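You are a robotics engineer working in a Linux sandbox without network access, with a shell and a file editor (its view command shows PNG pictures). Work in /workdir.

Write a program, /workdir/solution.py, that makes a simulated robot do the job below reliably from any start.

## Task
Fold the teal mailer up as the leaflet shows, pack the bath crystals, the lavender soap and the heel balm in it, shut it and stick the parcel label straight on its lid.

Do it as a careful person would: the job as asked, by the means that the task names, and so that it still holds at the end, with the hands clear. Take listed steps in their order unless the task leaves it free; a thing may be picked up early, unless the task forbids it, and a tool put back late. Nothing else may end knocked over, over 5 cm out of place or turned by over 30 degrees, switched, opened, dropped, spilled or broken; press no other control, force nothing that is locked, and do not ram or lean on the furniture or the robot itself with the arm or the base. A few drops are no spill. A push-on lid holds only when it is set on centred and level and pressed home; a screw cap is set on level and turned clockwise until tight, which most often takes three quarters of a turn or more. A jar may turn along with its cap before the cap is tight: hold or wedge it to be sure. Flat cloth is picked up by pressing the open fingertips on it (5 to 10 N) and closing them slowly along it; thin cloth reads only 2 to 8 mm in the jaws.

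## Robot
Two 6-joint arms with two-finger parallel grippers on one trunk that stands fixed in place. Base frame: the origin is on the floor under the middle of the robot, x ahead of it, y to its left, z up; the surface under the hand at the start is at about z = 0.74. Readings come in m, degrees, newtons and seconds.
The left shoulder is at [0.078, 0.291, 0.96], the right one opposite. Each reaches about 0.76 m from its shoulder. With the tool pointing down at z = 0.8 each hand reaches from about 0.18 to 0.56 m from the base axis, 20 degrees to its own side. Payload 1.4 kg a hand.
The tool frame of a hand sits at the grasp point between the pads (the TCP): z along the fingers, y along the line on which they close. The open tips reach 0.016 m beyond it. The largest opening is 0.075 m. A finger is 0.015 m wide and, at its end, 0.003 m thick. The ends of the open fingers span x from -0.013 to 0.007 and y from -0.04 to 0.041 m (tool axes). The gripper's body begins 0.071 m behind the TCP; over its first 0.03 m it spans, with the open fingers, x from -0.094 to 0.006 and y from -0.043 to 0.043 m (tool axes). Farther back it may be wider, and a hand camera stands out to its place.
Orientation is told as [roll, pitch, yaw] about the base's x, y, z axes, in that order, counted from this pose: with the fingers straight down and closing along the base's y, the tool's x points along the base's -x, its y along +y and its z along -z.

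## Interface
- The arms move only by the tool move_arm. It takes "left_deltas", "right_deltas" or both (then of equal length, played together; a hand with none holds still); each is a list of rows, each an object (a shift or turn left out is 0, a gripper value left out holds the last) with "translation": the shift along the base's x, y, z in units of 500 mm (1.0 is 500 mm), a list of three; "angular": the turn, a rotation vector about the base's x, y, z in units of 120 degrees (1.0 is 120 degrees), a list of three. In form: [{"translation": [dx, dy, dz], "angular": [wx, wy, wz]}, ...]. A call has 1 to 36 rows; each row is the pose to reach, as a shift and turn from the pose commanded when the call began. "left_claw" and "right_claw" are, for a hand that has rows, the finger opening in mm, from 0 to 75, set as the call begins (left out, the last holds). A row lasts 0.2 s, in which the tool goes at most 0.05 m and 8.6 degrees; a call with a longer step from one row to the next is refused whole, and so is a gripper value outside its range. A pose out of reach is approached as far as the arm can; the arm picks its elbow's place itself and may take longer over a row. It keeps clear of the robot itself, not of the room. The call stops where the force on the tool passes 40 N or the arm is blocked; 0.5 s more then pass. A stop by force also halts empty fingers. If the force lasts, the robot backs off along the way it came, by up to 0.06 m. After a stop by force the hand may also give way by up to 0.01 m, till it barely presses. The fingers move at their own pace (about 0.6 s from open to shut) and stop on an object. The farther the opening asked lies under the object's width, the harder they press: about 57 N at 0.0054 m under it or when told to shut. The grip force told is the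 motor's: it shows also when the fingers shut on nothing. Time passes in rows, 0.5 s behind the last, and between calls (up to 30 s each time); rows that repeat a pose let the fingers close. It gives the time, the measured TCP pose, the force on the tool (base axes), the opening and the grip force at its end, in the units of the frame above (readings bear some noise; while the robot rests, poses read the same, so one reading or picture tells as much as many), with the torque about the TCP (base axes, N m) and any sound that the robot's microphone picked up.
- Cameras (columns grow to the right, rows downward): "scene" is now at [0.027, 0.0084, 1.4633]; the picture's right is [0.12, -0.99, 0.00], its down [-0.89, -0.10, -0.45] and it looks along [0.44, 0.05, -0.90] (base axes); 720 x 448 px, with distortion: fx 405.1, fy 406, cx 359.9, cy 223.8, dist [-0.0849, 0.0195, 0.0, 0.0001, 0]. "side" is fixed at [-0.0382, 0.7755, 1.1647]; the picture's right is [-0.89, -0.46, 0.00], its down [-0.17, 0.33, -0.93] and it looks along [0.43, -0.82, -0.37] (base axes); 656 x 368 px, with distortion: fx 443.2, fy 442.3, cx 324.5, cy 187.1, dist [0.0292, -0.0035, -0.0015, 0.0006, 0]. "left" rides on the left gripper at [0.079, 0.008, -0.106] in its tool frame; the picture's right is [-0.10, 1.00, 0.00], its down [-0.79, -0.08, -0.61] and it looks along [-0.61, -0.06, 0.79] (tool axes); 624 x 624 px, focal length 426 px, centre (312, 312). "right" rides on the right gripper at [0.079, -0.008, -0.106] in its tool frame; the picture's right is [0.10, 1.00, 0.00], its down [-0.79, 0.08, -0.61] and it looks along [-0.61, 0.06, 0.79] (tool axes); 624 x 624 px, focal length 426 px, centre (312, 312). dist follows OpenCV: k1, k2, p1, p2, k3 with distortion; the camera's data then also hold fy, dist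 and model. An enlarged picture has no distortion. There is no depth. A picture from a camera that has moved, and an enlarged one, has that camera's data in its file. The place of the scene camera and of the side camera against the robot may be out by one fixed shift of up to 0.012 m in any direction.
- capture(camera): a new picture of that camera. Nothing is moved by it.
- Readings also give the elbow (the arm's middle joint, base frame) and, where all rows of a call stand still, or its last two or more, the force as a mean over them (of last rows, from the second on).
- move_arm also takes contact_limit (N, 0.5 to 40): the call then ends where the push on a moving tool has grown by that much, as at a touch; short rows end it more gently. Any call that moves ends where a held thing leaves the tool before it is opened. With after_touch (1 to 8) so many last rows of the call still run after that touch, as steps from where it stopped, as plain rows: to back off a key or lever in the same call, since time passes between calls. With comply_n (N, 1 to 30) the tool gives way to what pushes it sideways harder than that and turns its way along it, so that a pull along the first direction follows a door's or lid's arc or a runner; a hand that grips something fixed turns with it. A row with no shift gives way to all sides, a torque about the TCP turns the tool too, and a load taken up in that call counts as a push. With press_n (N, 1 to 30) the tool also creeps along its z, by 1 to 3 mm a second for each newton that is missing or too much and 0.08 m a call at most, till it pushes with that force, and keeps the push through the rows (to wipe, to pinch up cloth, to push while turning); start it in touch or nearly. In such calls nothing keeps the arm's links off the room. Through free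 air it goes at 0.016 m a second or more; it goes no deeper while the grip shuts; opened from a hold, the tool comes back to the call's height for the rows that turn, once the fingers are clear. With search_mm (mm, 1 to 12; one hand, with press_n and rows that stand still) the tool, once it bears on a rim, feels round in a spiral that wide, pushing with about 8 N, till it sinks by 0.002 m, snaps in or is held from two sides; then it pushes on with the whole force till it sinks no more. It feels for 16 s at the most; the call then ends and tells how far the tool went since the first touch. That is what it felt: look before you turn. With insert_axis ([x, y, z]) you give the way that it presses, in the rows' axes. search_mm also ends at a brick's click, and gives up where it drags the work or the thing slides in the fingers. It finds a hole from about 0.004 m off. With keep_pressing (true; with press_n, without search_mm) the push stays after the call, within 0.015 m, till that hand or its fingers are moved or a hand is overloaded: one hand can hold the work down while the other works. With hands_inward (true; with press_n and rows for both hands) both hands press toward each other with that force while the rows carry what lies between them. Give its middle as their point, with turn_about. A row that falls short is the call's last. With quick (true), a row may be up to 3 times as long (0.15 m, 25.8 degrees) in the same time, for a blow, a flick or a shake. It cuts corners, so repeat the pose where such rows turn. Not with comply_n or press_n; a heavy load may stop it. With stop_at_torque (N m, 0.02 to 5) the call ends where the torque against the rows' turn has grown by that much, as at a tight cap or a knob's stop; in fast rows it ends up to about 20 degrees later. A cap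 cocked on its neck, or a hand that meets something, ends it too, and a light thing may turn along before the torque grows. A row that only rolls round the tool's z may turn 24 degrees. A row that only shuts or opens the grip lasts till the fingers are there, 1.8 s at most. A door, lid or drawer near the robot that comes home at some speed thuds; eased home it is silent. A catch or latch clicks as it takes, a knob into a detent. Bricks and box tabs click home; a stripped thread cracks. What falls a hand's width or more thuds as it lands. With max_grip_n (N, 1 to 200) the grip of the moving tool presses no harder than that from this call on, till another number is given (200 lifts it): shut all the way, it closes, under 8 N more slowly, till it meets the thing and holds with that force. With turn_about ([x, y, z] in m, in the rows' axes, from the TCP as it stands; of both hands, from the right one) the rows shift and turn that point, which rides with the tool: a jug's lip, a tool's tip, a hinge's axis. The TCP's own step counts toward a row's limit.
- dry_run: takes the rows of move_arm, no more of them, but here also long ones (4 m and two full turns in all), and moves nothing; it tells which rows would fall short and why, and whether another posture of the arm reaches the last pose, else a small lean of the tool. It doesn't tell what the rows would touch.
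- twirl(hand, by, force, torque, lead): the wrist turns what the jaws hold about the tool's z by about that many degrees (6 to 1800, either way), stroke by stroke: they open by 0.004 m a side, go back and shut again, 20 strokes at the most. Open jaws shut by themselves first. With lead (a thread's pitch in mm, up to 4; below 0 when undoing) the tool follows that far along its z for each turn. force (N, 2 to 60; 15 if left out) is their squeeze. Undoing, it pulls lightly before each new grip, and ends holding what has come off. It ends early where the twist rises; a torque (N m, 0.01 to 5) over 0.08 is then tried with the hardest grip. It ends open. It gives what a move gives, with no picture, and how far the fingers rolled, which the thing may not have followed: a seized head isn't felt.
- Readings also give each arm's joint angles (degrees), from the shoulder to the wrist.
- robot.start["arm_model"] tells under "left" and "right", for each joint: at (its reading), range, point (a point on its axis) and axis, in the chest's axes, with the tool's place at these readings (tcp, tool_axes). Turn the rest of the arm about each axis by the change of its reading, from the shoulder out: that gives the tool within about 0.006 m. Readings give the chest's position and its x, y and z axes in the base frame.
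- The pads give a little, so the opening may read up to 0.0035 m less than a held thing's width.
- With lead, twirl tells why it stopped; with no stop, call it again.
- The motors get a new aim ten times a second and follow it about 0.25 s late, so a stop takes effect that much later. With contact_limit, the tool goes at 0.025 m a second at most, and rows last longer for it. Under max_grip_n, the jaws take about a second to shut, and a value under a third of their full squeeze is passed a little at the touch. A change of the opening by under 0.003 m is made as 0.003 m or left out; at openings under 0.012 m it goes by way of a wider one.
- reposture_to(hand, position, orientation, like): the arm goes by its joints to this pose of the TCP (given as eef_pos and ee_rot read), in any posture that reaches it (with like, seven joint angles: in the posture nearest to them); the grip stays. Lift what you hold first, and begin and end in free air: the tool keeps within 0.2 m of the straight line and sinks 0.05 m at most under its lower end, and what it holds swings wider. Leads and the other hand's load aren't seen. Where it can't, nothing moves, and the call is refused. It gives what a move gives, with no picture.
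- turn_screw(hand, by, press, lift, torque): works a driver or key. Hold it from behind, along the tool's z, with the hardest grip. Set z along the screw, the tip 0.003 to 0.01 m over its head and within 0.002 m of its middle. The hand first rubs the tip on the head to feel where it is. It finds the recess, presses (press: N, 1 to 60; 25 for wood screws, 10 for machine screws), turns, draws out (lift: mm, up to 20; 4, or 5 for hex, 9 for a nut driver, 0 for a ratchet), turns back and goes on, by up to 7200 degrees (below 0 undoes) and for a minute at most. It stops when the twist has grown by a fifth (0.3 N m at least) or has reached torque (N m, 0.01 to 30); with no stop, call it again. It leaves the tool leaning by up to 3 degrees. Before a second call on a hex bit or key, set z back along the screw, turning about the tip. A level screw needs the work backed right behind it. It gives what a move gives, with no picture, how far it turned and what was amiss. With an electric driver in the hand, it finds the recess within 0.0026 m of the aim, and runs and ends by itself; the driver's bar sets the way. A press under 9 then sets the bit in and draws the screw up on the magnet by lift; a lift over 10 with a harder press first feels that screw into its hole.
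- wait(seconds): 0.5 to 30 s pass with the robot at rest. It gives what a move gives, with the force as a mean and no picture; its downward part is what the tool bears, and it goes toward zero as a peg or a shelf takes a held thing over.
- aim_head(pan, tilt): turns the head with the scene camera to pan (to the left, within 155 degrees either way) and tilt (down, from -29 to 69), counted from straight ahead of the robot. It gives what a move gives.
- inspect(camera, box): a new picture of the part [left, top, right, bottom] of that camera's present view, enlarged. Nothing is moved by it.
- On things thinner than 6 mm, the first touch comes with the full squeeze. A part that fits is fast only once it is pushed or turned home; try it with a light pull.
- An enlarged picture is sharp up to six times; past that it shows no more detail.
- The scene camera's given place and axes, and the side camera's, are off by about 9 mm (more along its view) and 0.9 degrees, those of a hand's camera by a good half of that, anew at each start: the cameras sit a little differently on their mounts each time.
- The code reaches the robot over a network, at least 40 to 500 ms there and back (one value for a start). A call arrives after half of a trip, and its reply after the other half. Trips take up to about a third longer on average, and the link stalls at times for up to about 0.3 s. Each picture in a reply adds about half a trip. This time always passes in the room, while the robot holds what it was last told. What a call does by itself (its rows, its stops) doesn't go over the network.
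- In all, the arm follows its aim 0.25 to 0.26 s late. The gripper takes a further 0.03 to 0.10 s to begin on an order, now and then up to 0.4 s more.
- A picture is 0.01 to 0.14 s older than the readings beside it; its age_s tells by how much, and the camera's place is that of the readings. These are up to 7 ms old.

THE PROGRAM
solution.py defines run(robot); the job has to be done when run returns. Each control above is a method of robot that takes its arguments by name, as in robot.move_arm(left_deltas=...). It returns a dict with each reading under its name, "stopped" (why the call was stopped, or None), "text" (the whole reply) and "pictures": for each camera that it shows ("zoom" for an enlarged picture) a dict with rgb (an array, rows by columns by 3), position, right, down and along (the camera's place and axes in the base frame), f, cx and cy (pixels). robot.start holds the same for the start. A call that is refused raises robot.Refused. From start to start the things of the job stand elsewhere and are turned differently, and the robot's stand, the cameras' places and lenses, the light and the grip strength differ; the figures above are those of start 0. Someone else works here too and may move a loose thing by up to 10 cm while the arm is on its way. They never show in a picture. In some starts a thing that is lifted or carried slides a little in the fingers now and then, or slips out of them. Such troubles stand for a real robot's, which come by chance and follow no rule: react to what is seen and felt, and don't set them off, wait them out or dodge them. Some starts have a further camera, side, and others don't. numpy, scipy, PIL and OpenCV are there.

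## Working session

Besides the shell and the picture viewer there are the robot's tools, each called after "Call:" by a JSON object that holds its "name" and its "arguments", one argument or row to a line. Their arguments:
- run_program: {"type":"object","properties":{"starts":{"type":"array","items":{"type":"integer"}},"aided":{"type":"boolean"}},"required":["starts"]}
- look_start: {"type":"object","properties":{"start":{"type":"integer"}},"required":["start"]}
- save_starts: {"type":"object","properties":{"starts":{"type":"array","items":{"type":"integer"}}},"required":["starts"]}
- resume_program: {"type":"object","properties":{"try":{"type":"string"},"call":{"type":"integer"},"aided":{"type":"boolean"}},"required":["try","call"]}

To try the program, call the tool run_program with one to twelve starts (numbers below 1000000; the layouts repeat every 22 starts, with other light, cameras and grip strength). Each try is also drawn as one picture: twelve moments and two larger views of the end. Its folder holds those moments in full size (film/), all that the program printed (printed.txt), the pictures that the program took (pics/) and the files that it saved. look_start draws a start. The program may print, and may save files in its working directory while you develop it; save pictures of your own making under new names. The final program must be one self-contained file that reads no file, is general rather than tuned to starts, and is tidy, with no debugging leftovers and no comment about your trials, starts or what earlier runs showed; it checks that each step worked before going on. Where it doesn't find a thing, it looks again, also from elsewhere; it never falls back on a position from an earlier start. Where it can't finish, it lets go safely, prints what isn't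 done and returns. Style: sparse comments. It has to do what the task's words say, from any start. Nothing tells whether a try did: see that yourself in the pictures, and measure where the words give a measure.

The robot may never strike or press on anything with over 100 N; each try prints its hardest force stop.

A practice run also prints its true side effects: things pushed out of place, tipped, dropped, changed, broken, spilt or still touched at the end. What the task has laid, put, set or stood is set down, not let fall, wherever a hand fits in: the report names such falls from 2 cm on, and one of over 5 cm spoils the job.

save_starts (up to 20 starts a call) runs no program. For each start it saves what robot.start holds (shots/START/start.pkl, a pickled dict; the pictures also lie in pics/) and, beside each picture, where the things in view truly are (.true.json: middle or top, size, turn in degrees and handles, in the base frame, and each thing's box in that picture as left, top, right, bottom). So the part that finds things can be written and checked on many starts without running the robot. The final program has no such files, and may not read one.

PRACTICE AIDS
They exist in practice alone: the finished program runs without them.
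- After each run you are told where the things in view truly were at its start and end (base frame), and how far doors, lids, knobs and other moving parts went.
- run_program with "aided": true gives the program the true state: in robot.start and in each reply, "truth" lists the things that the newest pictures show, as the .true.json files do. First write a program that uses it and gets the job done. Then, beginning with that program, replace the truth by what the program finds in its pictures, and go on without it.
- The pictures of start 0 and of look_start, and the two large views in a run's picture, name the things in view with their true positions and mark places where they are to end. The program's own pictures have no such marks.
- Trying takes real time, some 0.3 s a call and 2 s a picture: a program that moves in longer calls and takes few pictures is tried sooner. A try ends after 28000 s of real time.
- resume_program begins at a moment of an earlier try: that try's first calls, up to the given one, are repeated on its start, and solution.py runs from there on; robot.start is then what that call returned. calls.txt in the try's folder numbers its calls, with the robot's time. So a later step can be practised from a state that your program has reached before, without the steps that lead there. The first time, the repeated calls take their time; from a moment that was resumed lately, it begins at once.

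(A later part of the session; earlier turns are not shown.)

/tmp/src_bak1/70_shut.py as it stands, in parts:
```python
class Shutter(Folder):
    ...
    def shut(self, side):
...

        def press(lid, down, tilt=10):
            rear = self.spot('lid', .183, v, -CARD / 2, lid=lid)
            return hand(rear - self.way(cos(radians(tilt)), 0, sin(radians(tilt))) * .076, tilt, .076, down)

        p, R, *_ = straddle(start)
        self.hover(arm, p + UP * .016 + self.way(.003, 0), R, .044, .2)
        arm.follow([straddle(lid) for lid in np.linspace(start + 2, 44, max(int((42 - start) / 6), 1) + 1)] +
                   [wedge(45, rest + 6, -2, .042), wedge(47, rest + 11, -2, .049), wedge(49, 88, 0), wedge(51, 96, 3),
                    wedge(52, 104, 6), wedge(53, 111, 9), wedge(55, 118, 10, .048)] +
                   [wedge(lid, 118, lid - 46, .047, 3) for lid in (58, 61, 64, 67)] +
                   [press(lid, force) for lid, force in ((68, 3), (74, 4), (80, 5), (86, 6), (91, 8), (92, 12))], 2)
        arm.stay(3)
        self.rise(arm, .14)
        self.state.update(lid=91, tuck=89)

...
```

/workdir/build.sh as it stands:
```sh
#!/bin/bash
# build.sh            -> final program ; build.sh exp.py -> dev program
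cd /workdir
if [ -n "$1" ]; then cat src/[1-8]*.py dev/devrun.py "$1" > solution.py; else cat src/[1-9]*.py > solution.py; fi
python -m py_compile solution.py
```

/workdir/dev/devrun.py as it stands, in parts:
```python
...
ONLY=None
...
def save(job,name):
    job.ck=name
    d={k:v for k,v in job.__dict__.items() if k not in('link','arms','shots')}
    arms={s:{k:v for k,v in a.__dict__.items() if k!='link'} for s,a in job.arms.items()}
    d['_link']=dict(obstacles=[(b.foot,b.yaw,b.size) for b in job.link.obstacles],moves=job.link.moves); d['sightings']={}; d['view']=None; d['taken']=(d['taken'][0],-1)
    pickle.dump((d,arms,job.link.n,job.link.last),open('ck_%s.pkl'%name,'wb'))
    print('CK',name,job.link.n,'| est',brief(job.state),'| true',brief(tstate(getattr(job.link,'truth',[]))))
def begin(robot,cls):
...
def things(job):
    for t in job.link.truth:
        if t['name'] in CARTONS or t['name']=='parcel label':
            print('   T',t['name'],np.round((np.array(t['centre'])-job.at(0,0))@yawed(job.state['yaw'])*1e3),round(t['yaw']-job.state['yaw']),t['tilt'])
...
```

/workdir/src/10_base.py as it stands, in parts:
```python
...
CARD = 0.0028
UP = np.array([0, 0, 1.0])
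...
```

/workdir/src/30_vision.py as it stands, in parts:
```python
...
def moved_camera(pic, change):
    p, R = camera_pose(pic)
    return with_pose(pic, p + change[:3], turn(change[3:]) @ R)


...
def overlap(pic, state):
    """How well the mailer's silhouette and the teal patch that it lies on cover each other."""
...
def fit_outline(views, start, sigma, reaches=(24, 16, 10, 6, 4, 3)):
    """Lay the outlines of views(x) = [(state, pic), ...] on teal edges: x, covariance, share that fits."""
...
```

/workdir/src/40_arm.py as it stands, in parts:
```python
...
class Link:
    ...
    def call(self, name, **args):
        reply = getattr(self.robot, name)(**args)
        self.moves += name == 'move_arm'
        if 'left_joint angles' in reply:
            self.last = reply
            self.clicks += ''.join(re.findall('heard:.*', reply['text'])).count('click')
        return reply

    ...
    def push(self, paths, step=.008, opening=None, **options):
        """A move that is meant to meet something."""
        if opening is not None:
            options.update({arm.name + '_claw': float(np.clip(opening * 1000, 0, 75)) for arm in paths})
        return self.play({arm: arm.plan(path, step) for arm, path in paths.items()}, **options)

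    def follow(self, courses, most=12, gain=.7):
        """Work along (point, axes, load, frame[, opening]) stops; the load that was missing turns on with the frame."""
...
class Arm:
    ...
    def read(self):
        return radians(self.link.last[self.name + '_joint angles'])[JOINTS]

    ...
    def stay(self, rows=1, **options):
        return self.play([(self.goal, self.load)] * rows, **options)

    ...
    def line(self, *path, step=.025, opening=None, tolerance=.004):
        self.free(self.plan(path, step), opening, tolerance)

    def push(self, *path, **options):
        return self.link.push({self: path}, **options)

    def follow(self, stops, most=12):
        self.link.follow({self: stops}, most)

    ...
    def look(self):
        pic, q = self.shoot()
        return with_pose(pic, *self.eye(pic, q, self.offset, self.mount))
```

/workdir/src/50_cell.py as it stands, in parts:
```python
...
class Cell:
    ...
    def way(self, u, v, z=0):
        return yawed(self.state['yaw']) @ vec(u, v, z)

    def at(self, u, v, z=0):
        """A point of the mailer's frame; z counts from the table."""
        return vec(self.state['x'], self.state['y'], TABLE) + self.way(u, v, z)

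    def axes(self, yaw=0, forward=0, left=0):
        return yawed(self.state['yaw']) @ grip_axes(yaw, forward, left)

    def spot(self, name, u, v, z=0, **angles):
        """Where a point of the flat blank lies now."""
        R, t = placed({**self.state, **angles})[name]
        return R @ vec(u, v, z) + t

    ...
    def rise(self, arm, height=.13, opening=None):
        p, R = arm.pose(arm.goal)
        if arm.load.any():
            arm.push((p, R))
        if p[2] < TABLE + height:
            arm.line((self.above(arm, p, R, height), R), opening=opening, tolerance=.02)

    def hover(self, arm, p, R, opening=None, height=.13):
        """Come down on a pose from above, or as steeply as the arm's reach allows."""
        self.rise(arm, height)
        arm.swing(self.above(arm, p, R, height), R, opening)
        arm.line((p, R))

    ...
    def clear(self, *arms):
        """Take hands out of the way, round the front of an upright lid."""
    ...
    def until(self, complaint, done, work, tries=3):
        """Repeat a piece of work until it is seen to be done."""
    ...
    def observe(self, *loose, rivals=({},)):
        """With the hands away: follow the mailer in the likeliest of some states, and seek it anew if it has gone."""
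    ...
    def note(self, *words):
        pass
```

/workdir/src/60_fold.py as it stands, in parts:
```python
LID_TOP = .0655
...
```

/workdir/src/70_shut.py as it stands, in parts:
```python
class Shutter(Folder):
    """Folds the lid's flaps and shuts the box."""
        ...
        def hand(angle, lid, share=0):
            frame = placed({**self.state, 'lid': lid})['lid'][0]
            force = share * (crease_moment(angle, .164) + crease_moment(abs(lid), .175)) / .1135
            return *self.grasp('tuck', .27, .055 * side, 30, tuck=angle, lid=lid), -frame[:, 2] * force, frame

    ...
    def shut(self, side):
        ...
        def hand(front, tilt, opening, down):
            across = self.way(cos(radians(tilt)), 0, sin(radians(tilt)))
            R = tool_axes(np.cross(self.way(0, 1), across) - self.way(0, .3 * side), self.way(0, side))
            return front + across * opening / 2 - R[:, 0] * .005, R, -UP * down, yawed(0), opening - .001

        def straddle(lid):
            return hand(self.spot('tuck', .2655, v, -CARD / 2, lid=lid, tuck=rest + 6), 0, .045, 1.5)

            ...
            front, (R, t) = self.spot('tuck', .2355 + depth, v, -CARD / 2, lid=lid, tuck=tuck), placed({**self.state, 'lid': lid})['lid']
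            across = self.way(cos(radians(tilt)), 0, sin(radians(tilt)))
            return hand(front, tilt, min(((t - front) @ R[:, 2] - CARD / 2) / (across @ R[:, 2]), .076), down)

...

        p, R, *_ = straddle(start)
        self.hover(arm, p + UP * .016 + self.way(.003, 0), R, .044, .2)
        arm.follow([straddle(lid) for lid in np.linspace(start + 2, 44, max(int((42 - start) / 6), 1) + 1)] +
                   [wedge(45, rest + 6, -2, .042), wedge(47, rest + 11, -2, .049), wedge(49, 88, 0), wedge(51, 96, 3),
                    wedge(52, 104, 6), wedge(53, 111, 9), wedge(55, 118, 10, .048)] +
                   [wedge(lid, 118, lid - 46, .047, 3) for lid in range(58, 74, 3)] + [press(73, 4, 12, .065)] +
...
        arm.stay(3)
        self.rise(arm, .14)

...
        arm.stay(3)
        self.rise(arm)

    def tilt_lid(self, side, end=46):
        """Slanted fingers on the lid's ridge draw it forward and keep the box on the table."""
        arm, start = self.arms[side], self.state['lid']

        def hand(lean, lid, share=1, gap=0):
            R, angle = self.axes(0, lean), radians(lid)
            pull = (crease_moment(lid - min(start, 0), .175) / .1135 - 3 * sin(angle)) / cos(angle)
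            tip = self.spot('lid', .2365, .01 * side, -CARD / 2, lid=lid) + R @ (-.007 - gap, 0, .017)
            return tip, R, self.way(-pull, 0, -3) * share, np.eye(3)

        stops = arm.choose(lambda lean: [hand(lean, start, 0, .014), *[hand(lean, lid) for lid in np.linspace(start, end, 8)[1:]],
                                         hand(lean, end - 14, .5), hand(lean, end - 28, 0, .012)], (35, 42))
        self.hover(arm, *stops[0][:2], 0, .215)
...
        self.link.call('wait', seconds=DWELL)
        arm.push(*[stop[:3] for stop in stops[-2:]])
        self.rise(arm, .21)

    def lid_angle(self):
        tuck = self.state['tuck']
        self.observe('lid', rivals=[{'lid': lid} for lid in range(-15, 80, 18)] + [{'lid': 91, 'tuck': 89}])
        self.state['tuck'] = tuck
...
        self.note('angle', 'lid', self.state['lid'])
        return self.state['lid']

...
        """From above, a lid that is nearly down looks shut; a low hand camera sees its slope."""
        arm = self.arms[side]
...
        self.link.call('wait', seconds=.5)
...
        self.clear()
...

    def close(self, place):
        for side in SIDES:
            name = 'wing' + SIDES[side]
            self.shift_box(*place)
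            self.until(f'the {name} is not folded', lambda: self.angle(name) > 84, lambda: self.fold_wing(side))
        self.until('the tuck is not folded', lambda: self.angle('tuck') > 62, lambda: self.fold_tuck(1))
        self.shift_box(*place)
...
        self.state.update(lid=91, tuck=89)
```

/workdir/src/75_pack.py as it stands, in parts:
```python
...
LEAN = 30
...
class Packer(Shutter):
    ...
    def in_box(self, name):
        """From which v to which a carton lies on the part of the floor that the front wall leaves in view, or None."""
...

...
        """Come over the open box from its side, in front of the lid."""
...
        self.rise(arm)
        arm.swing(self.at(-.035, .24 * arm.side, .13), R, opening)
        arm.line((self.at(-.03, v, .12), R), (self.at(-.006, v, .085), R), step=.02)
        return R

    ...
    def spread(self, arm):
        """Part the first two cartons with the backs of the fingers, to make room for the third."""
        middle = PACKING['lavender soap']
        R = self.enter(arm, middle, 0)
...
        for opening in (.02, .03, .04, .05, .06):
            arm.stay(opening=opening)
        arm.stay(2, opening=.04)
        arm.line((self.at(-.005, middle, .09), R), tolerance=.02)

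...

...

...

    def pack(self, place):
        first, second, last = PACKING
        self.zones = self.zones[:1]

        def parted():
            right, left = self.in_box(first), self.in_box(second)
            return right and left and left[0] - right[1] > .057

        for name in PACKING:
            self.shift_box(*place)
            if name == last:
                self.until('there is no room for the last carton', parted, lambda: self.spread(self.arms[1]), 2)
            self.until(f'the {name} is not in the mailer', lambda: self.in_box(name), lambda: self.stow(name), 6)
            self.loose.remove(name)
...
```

```bash
cd /workdir
python - <<'E'
s=open('src/70_shut.py').read()
a=s.index("        def press(lid, down, tilt=10):"); b=s.index("        p, R, *_ = straddle(start)")
s=s[:a]+'''        def press(lid, down, tilt=4, opening=.076):
            rear = self.spot('lid', .177, v, -CARD / 2, lid=lid)
            return hand(rear - self.way(cos(radians(tilt)), 0, sin(radians(tilt))) * opening, tilt, opening, down)

'''+s[b:]
s=s.replace("""for lid in (58, 61, 64, 67)] +
                   [press(lid, force) for lid, force in ((68, 3), (74, 4), (80, 5), (86, 6), (91, 8), (92, 12))], 2)
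        arm.stay(3)
        self.rise(arm, .14)
""","""for lid in range(58, 74, 3)] + [press(73, 4, 12, .065)] +
                   [press(lid, force) for lid, force in ((75, 4), (80, 5), (86, 6), (91, 8), (92, 12))], 2)
        arm.stay(3)
        self.rise(arm, .14)

    def press_lid(self, side):
        arm, p, R = self.arms[side], self.at(-.04, 0, LID_TOP), self.axes(0, 10, -15 * side)
        self.hover(arm, p + UP * .04, R, .05)
        arm.push((p, R), (p, R, -UP * 15))
        arm.stay(3)
        self.rise(arm)
""")
s=s.replace("def tilt_lid(self, side, end=50)","def tilt_lid(self, side, end=46)").replace("/ .1135 - 2 * sin(angle))","/ .1135 - 3 * sin(angle))").replace("(-.007 - gap, 0, .022)","(-.007 - gap, 0, .017)").replace("self.way(-pull, 0, -2)","self.way(-pull, 0, -3)").replace("arm.follow(stops[1:-2], 2)","arm.follow(stops[1:-2], 1.2)")
s=s.replace("""        self.state['tuck'] = tuck
        self.note('angle', 'lid', self.state['lid'])
        return self.state['lid']
""","""        self.state['tuck'] = tuck
        if self.state['lid'] > 68:
            self.state['lid'] = self.lid_from_side(1)
        self.note('angle', 'lid', self.state['lid'])
        return self.state['lid']

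    def lid_from_side(self, side):
        \"\"\"From above, a lid that is nearly down looks shut; a low hand camera sees its slope.\"\"\"
        arm = self.arms[side]
        self.hover(arm, self.at(0, .15 * side, .1), self.axes(-90 * side, 0, -40 * side), .075)
        self.link.call('wait', seconds=.5)
        pic, fits = arm.look(), []
        for lid in (72, 81, 90):
            x, _, share = fit_outline(lambda x: [({**self.state, 'lid': x[6], 'tuck': 180 - x[6]}, moved_camera(pic, x[:6]))],
                                      [0] * 6 + [lid], [.004] * 3 + [.015] * 3 + [5])
            fits.append((share, x[6]))
        self.note('side', fits)
        self.clear()
        return max(fits)[1]
""")
s=s.replace("""        self.until('the lid does not lean forward', lambda: self.lid_angle() > 14, lambda: self.tilt_lid(1))
        self.until('the lid is not shut', lambda: self.lid_angle() > 86, lambda: self.shut(1), 1)
""","""        self.until('the lid does not lean forward', lambda: self.lid_angle() > 11, lambda: self.tilt_lid(1))
        self.until('the lid is not shut', lambda: self.lid_angle() > 87.5,
                   lambda: self.shut(1) if self.state['lid'] < 68 else self.press_lid(1), 4)
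        self.state.update(lid=91, tuck=89)
""")
open('src/70_shut.py','w').write(s)
s=open('src/75_pack.py').read()
s=s.replace("""    def enter(self, arm, v, opening=None):
        \"\"\"Come over the open box from its side, in front of the lid.\"\"\"
        R = self.axes(0, LEAN)
""","""    def enter(self, arm, v, opening=None, tilt=0):
        \"\"\"Come over the open box from its side, in front of the lid.\"\"\"
        R = self.axes(0, LEAN, tilt)
""")
s=s.replace("""        arm.line((self.at(-.004, middle, CARD + .007), R), step=.012, tolerance=.002)""","""        arm.line((self.at(.009, middle, CARD + .007), R), step=.012, tolerance=.002)""")
s=s.replace("""    def pack(self, place):""","""    def nudge(self, side):
        \"\"\"Slip a fingertip between a side wall and its carton, and clear the strip that the lid's wing needs.\"\"\"
        arm, R = self.arms[-side], self.axes(0, LEAN, 22 * side)

        def tip(v, z):
            return self.at(.008, v * side, z) - R[:, 1] * np.sign(R[:, 1] @ self.way(0, side)) * .025, R

        self.enter(arm, .045 * side, .05, 22 * side)
        arm.line(tip(.083, .05), tolerance=.002)
        arm.push(tip(.0875, .03), tip(.0875, .011), tip(.077, .011), step=.004)
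        arm.line(tip(.08, .04), tip(.065, .1), tolerance=.02)

    def pack(self, place):""")
s=s.replace("""            self.loose.remove(name)
""","""            self.loose.remove(name)
        for side, name in ((-1, first), (1, second)):
            self.until('a carton lies in the way of the lid', lambda: np.abs(self.in_box(name) or 1).max() < .0805, lambda: self.nudge(side))
""")
open('src/75_pack.py','w').write(s)
E
cat > dev/e.py <<'E'
RESUME='085_start0/ck_pack.pkl'
def run(robot):
    global ONLY
    job=begin(robot,Labeller)
    for side, name in ((-1, 'heel balm'), (1, 'bath crystals')):
        job.until('a carton lies in the way of the lid', lambda: np.abs(job.in_box(name) or 1).max() < .0805, lambda: job.nudge(side))
    things(job)
    _s=job.shut
    def shut(side):
        global ONLY
        save(job,'tilt'); job.verbose=True; ONLY=['lid','tuck']; _s(side); job.verbose=False; ONLY=None
    job.shut=None; del job.shut
    _S=Shutter.shut
    def shut(self,side):
        global ONLY
        save(job,'tilt'); job.verbose=True; ONLY=['lid','tuck']; _S(self,side); job.verbose=False; ONLY=None
    Shutter.shut=shut
    whole(robot,job=job)
E
sed -i 's/^def whole(robot,stop=None,verbose=()):/def whole(robot,stop=None,verbose=(),job=None):/; s/    job=begin(robot,Labeller); t0=time.time()/    job=job or begin(robot,Labeller); t0=time.time()/' dev/devrun.py; ./build.sh dev/e.py
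```

```text
(no output)
```

Call:
{"name": "resume_program", "arguments": {
  "try": "085_start0",
  "call": 585,
  "aided": true
}}

```text
start 0: the program crashed; ended at 1284 s after 33 calls; force stops 0; side effects: none; picture: runs/088_start0/film.png
truly, at the start (base frame, m): teal mailer middle [0.345, 0.034, 0.741], turned -94.0 degrees; bath crystals middle [0.48, 0.276, 0.748], turned -140.0 degrees; teal mailer inside top [0.349, 0.034, 0.743], turned -94.0 degrees; lavender soap middle [0.407, 0.4, 0.748], turned 60.0 degrees; heel balm middle [0.299, -0.25, 0.748], turned -10.0 degrees; parcel label middle [0.506, -0.308, 0.815], turned -117.0 degrees; teal mailer right front ear middle [0.249, -0.081, 0.741], turned to -0.0 degrees (shut 90.0, open 0.0); teal mailer right outer wall middle [0.338, -0.096, 0.741], turned to -0.0 degrees (shut 90.0, open 0.0); teal mailer right wall top middle [0.335, -0.13, 0.741], turned to 0.0 degrees (shut 90.0, open 0.0); teal mailer front wall middle [0.255, 0.04, 0.741], turned to 0.0 degrees (shut 90.0, open 0.0); teal mailer left front ear middle [0.264, 0.161, 0.741], turned to -0.0 degrees (shut 90.0, open 0.0); teal mailer left outer wall middle [0.353, 0.164, 0.741], turned to -0.0 degrees (shut 90.0, open 0.0); teal mailer right inner wall middle [0.333, -0.165, 0.741], turned to 0.0 degrees (shut 90.0, open 0.0); teal mailer left wall top middle [0.356, 0.199, 0.741], turned to 0.0 degrees (shut 90.0, open 0.0); teal mailer left inner wall middle [0.358, 0.233, 0.741], turned to 0.0 degrees (shut 90.0, open 0.0); teal mailer right back ear middle [0.427, -0.092, 0.741], turned to 0.0 degrees (shut 90.0, open 0.0)
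truly, at the end (base frame, m): teal mailer middle [0.422, -0.015, 0.741], turned -93.0 degrees; bath crystals middle [0.425, 0.041, 0.751], turned 171.0 degrees; teal mailer inside top [0.426, -0.015, 0.743], turned -93.0 degrees; lavender soap middle [0.417, -0.008, 0.751], turned -9.0 degrees; heel balm middle [0.419, -0.077, 0.751], turned 2.0 degrees; parcel label middle [0.506, -0.308, 0.815], turned -117.0 degrees; label feeder middle [0.536, -0.324, 0.777], turned -117.0 degrees; teal mailer right lid wing middle [0.478, -0.128, 0.863], turned to 0.5 degrees (shut 90.0, open 0.0); teal mailer right wall top middle [0.417, -0.11, 0.805], turned to 89.0 degrees (shut 90.0, open 0.0); teal mailer right front ear middle [0.384, -0.108, 0.772], turned to 89.5 degrees (shut 90.0, open 0.0); teal mailer right outer wall middle [0.417, -0.113, 0.773], turned to 89.6 degrees (shut 90.0, open 0.0); teal mailer right inner wall middle [0.417, -0.106, 0.774], turned to 90.3 degrees (shut 90.0, open 0.0); teal mailer left lid wing middle [0.489, 0.092, 0.863], turned to 0.4 degrees (shut 90.0, open 0.0); teal mailer left wall top middle [0.427, 0.08, 0.805], turned to 87.2 degrees (shut 90.0, open 0.0); teal mailer left front ear middle [0.394, 0.082, 0.772], turned to 89.5 degrees (shut 90.0, open 0.0); teal mailer right back ear middle [0.45, -0.112, 0.772], turned to 89.5 degrees (shut 90.0, open 0.0)
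truly, parts that move: teal mailer right front ear turns from 90 (shut) to 0 (open) degrees: -0 at the start, -0 to 90.8 on the way, 89.5 at the end; teal mailer right outer wall turns from 90 (shut) to 0 (open) degrees: -0 at the start, -0 to 90.4 on the way, 89.6 at the end; teal mailer right wall top turns from 90 (shut) to 0 (open) degrees: 0 at the start, 0 to 99 on the way, 89 at the end; teal mailer front wall turns from 90 (shut) to 0 (open) degrees: 0 at the start, 0 to 89.4 on the way, 89.4 at the end; teal mailer left front ear turns from 90 (shut) to 0 (open) degrees: -0 at the start, -0 to 94.9 on the way, 89.5 at the end; teal mailer left outer wall turns from 90 (shut) to 0 (open) degrees: -0 at the start, -0 to 91 on the way, 89.6 at the end; teal mailer right inner wall turns from 90 (shut) to 0 (open) degrees: 0 at the start, 0 to 110.1 on the way, 90.3 at the end; teal mailer left wall top turns from 90 (shut) to 0 (open) degrees: 0 at the start, 0 to 89.9 on the way, 87.2 at the end
587 in box heel balm -0.083 -0.037 
598 in box heel balm -0.084 -0.038 
608 in box heel balm -0.083 -0.039 
618 in box heel balm -0.083 -0.039 
Traceback (most recent call last):
  File "solution.py", line 1820, in run
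    job.until('a carton lies in the way of the lid', lambda: np.abs(job.in_box(name) or 1).max() < .0805, lambda: job.nudge(side))
    ~~~~~~~~~^^^^^^^^^^^^^^^^^^^^^^^^^^^^^^^^^^^^^^^^^^^^^^^^^^^^^^^^^^^^^^^^^^^^^^^^^^^^^^^^^^^^^^^^^^^^^^^^^^^^^^^^^^^^^^^^^^^^^
  File "solution.py", line 815, in until
    raise Trouble(complaint)
<run_path>.Trouble: a carton lies in the way of the lid
```

```bash
cd /workdir && cut -c1-200 runs/088_start0/printed.txt | head -52
```

```text
587 in box heel balm -0.083 -0.037 
598 in box heel balm -0.084 -0.038 
608 in box heel balm -0.083 -0.039 
618 in box heel balm -0.083 -0.039 
Traceback (most recent call last):
  File "solution.py", line 1820, in run
    job.until('a carton lies in the way of the lid', lambda: np.abs(job.in_box(name) or 1).max() < .0805, lambda: job.nudge(side))
    ~~~~~~~~~^^^^^^^^^^^^^^^^^^^^^^^^^^^^^^^^^^^^^^^^^^^^^^^^^^^^^^^^^^^^^^^^^^^^^^^^^^^^^^^^^^^^^^^^^^^^^^^^^^^^^^^^^^^^^^^^^^^^^
  File "solution.py", line 815, in until
    raise Trouble(complaint)
<run_path>.Trouble: a carton lies in the way of the lid
```

```bash
cd /workdir; ls; wc -l src/*; cat dev/e.py; cat src/75_pack.py
```

```text
__pycache__
build.sh
dev
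geo.py
pics
runs
shots
solution.py
src
start0
summ.py
   66 src/10_base.py
   85 src/20_blank.py
  176 src/30_vision.py
  118 src/35_things.py
  276 src/40_arm.py
  222 src/50_cell.py
  277 src/60_fold.py
  162 src/70_shut.py
  248 src/75_pack.py
   82 src/80_label.py
   16 src/90_run.py
 1728 total
RESUME='085_start0/ck_pack.pkl'
def run(robot):
    global ONLY
    job=begin(robot,Labeller)
    for side, name in ((-1, 'heel balm'), (1, 'bath crystals')):
        job.until('a carton lies in the way of the lid', lambda: np.abs(job.in_box(name) or 1).max() < .0805, lambda: job.nudge(side))
    things(job)
    _s=job.shut
    def shut(side):
        global ONLY
        save(job,'tilt'); job.verbose=True; ONLY=['lid','tuck']; _s(side); job.verbose=False; ONLY=None
    job.shut=None; del job.shut
    _S=Shutter.shut
    def shut(self,side):
        global ONLY
        save(job,'tilt'); job.verbose=True; ONLY=['lid','tuck']; _S(self,side); job.verbose=False; ONLY=None
    Shutter.shut=shut
    whole(robot,job=job)


# Strips (u from, u to, half width) that the mailer and the hands take up: just over the table, and up to the feeder's top.
FLAT = [(-.122, .122, .149), (-.06, .06, .229), (.122, .292, .14)]
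EARS_LOW, EARS_HIGH = FLAT + [(.06, .11, .185)], FLAT + [(-.03, .07, .27), (.04, .125, .238)]
ROLL_LOW, ROLL_HIGH = FLAT + [(-.14, .02, .315)], FLAT + [(-.15, .047, .365), (.04, .08, .25)]
BOX = [(-.07, .07, .12)]
PACKING = {'heel balm': -.041, 'bath crystals': .035, 'lavender soap': -.006}
LEAN = 30


def gap(block, zones):
    """How far a block is from zones, each of them strips round a mailer at some x, y and yaw."""
    rim = block.rim() * (1, 1, 0)
    return min(Block(vec(x, y, 0) + yawed(yaw)[:, 0] * (a + b) / 2, yaw, vec(b - a, 2 * v, 0)).gaps(rim).min()
               for strips, (x, y, yaw) in zones for a, b, v in strips)


def sweep(start, end):
    return [(FLAT, place) for place in np.linspace(start, end, 6)]


class Packer(Shutter):
    """Makes room on the table and puts the cartons in the box."""

    def __init__(self, robot):
        super().__init__(robot)
        self.zones, self.loose, self.sightings = [], list(PACKING), {}

    def see_label(self):
        self.clear()
        for head in HEAD_POSES:
            rough = spot_label(self.overview(head))
            label = rough and fit_label(self.closer(rough.foot, .16), rough)
            if label:
                self.link.obstacles = [Block(label.at(.034, 0, -FEEDER[2]), label.yaw, FEEDER),
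                                       Block(label.at(0, 0, -FEEDER[2]), label.yaw, LABEL + UP * FEEDER[2])]
                return label
        raise Trouble('the label was not found')

    def see_carton(self, name):
        self.clear()
        if (name, self.link.moves) not in self.sightings:
            self.sightings[name, self.link.moves] = self.seek_carton(name)
        return self.sightings[name, self.link.moves]

    def seek_carton(self, name):
        for head in HEAD_POSES:
            rough = find_carton(self.overview(head), name, slack=.003)
            if rough:
                return find_carton(self.closer(rough.foot, .16), name) or rough
        for arm in self.arms.values():
            carton = find_carton(arm.look(), name, slack=.003)
            if carton:
                return carton
        raise Trouble(f'the {name} was not found')

    def plan_places(self):
        """Places for the ears, the side walls and the packing: well on the table, in reach and clear of the feeder."""
        def best(start, rows, strips, wish):
            def cost(place):
                tight = [max(.015 - gap(block, zones), 0) for block in self.link.obstacles for zones in ([(strips, place)], sweep(start, place)[2:])]
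                return 15 * sum(tight) + norm((place - wish) * (2, 1, 0))

            return min((vec(x, y, 0) for x in rows for y in np.arange(0, .121, .01)), key=cost)

        self.see_label()
        self.observe()
        edge, now = bare_table(self.view)[1], vec(self.state['x'], self.state['y'], self.state['yaw'])
        rows = np.arange(.34, max(.415, edge + .1), .01)
        ears = best(now, [x for x in rows if x > max(.375, edge + .085) and not .112 < x - edge < .135], EARS_HIGH, (.39, .02, 0))
        walls = best(ears, rows[rows > edge + .065], ROLL_HIGH, ears - (.01, 0, 0))
        box = vec(max(.39, edge + .07), 0, 0)
        self.zones = [(BOX, box), (EARS_LOW, ears), (ROLL_LOW, walls), *sweep(now, ears), *sweep(ears, walls)]
        self.note('places', edge, ears, walls, box)
        return ears[:2], walls[:2], box[:2]

    def grip(self, arm, carton, yaw, lean):
        """The pose that holds a carton across its width, if the hand can get there."""
        p, R = carton.foot + yawed(yaw) @ vec(-.005, 0, .008), yawed(yaw) @ grip_axes(0, lean)
        if arm.reaches(*[(p + UP * lift, R) for lift in (0, .025, .05)], (self.above(arm, p, R, .13), R), spare=9):
            return p, R

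    def stance(self, arm, carton, leans):
        """A yaw and a lean with which the hand can take the carton, or None."""
        outward = carton.foot - arm.points[0]
        yaws = sorted((carton.yaw, carton.yaw + 180), key=lambda yaw: -yawed(yaw)[:, 0] @ outward)
        return next(((yaw, lean) for lean in leans for yaw in yaws if self.grip(arm, carton, yaw, lean)), None)

    def pick(self, arm, name, carton, yaw, lean):
        p, R = self.grip(arm, carton, yaw, lean)
        self.hover(arm, p + UP * .05, R, .075)
        seen = find_carton(arm.look(), name, slack=.003)
        self.note('pick', name, carton.foot, carton.yaw, seen and seen.foot - carton.foot, seen and seen.yaw)
        pose = seen and norm(seen.foot - carton.foot) < .03 and self.grip(arm, seen, yaw + wrapped(seen.yaw - yaw, 180), lean)
        if not pose:
            raise Trouble(f'the {name} is not where it was')
        p, R = pose
        arm.line((p + UP * .025, R), (p, R), step=.012, tolerance=.002)
        self.nip(arm, carton.size[1], 10)
        self.rise(arm)
        self.holding(arm, carton)

    def holding(self, arm, carton):
        if abs(arm.width() - carton.size[1]) > .006:
            raise Trouble('the carton slipped out of the fingers')

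    def put(self, arm, carton, p, R, play):
        self.holding(arm, carton)
        arm.line((p + UP * .006, R), step=.012, tolerance=.002)
        arm.push((p, R, -UP))
        arm.stay(3, opening=carton.size[1] + play)
        arm.line((p + UP * .08, R), step=.015, tolerance=.02)

    def room_for(self, name):
        """How far each cell of GRID is from the table's rim and from the things on it."""
        cells = np.dstack([GRID, np.full(GRID.shape[:2], TABLE)])
        blocks = self.link.obstacles + [self.see_carton(other) for other in self.loose if other != name]
        return np.min([bare_table(self.overview())[0], *(block.gaps(cells) for block in blocks)], 0)

    def free_spot(self, arm, carton, lean, room):
        """The nearest place on the bare table that is out of the way and handy for packing."""
        cells = GRID[::4, ::4][room[::4, ::4] > .07]
        for x, y in sorted(cells[cells[:, 1] * arm.side > .15], key=lambda cell: norm(cell - (.42, .38 * arm.side)))[:400]:
            yaw = degrees(np.arctan2(y - arm.points[0][1], x - arm.points[0][0]))
            spot = Block((x, y, TABLE), yaw, carton.size)
            if gap(spot, self.zones) > .035 and self.grip(arm, spot, yaw, LEAN) and self.grip(arm, spot, yaw, lean):
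                return spot
        raise Trouble('there is no free place for a carton')

    def drag(self, arm, carton, room):
        """Draw a far carton nearer with the fingertips on its top."""
        heading = degrees(np.arctan2(*(carton.foot - arm.points[0])[1::-1]))
        top = carton.at(0, 0, carton.size[2])

        def free(shift):
            for k in np.linspace(0, 1, 6):
                rim = Block(carton.foot + shift * k, carton.yaw, carton.size + .02).rim()
                cells = np.round((rim[carton.gaps(rim) > .02, :2] - GRID[0, 0]) / CELL).astype(int)
                if (ndimage.map_coordinates(room, cells.T, order=0) == 0).any():
                    return False
            return True

        shifts = [-yawed(heading + angle)[:, 0] * length for length in np.arange(.04, .25, .02) for angle in (0, 20, -20, 40, -40, 60, -60)]
        shift = next((shift for shift in shifts if free(shift) and self.stance(
            arm, Block(carton.foot + shift * (1 - .025 / norm(shift)), carton.yaw, carton.size), (LEAN, 15, 0))), None)
        if shift is None:
            raise Trouble('there is no room to draw a carton nearer')

        def course(lean):
            R = yawed(heading) @ grip_axes(0, lean)
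            tip = top + UP * .007 * sin(radians(lean)) - R[:, 0] * (1, 1, 0) * .007
            return [(tip + UP * .02, R)] + [(tip + shift * k, R, -UP * 4, np.eye(3)) for k in (0, .25, .5, .75, 1, 1)]

        stops = arm.choose(course, (20, 30, 40, 50))
        self.hover(arm, *stops[0], .025)
        arm.follow(stops[1:], 2)

    def set_aside(self, name, carton):
        arm = self.arms[1 if carton.foot[1] > self.state['y'] else -1]
        stance, room = self.stance(arm, carton, (LEAN, 15, 0, 42)), self.room_for(name)
        if not stance:
            return self.drag(arm, carton, room)
        spot = self.free_spot(arm, carton, stance[1], room)
        self.note('aside', name, stance, spot.foot)
        self.pick(arm, name, carton, *stance)
        p, R = self.grip(arm, spot, spot.yaw, stance[1])
        self.hover(arm, p + UP * .03, R)
        self.put(arm, carton, p, R, .016)

    def make_room(self):
        def blocking():
            cartons = sorted(((name, self.see_carton(name)) for name in CARTONS), key=lambda item: item[1].foot[0])
            return next((item for item in cartons if gap(item[1], self.zones) < .02), None)

        self.until('a carton lies in the way', lambda: not blocking(), lambda: self.set_aside(*blocking()), 8)

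    def in_box(self, name):
        """From which v to which a carton lies on the part of the floor that the front wall leaves in view, or None."""
        self.observe()
        pic, (_, width, height) = self.closer(self.at(0, 0), .24), CARTONS[name][0]
        u, v = np.mgrid[-.027:.056:.001, -.089:.089:.001]
        points = self.at(0, 0, CARD + height) + u[..., None] * self.way(1, 0) + v[..., None] * self.way(0, 1)
        seen = sample(carton_mask(pic, name).astype(np.float32), project(pic, points)) > .5
        patches = ndimage.label(ndimage.binary_opening(seen, np.ones((2, 2))))[0]
        across = v[patches == np.bincount(patches[patches > 0], minlength=2)[1:].argmax() + 1]
        if len(across) > 120 and np.ptp(across) > width / 2:
            self.note('in box', name, across.min(), across.max())
            return across.min(), across.max()

    def enter(self, arm, v, opening=None, tilt=0):
        """Come over the open box from its side, in front of the lid."""
        R = self.axes(0, LEAN, tilt)
        self.rise(arm)
        arm.swing(self.at(-.035, .24 * arm.side, .13), R, opening)
        arm.line((self.at(-.03, v, .12), R), (self.at(-.006, v, .085), R), step=.02)
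        return R

    def stow(self, name):
        carton = self.see_carton(name)
        if Block(self.at(0, 0), self.state['yaw'], vec(.12, .2, .06)).gaps(carton.foot) == 0:
            raise Trouble(f'the {name} lies askew on the mailer')
        arm = self.arms[1 if carton.foot[1] > self.state['y'] else -1]
        stance = self.stance(arm, carton, [LEAN])
        if not stance:
            return self.set_aside(name, carton)
        self.pick(arm, name, carton, *stance)
        R = self.enter(arm, PACKING[name])
        self.put(arm, carton, self.at(-.005, PACKING[name], CARD + .008), R, .007)

    def spread(self, arm):
        """Part the first two cartons with the backs of the fingers, to make room for the third."""
        middle = PACKING['lavender soap']
        R = self.enter(arm, middle, 0)
        arm.line((self.at(.009, middle, CARD + .007), R), step=.012, tolerance=.002)
        for opening in (.02, .03, .04, .05, .06):
            arm.stay(opening=opening)
        arm.stay(2, opening=.04)
        arm.line((self.at(-.005, middle, .09), R), tolerance=.02)

    def nudge(self, side):
        """Slip a fingertip between a side wall and its carton, and clear the strip that the lid's wing needs."""
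        arm, R = self.arms[-side], self.axes(0, LEAN, 22 * side)

        def tip(v, z):
            return self.at(.008, v * side, z) - R[:, 1] * np.sign(R[:, 1] @ self.way(0, side)) * .025, R

        self.enter(arm, .045 * side, .05, 22 * side)
        arm.line(tip(.083, .05), tolerance=.002)
        arm.push(tip(.0875, .03), tip(.0875, .011), tip(.077, .011), step=.004)
        arm.line(tip(.08, .04), tip(.065, .1), tolerance=.02)

    def pack(self, place):
        first, second, last = PACKING
        self.zones = self.zones[:1]

        def parted():
            right, left = self.in_box(first), self.in_box(second)
            return right and left and left[0] - right[1] > .057

        for name in PACKING:
            self.shift_box(*place)
            if name == last:
                self.until('there is no room for the last carton', parted, lambda: self.spread(self.arms[1]), 2)
            self.until(f'the {name} is not in the mailer', lambda: self.in_box(name), lambda: self.stow(name), 6)
            self.loose.remove(name)
        for side, name in ((-1, first), (1, second)):
            self.until('a carton lies in the way of the lid', lambda: np.abs(self.in_box(name) or 1).max() < .0805, lambda: self.nudge(side))
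```

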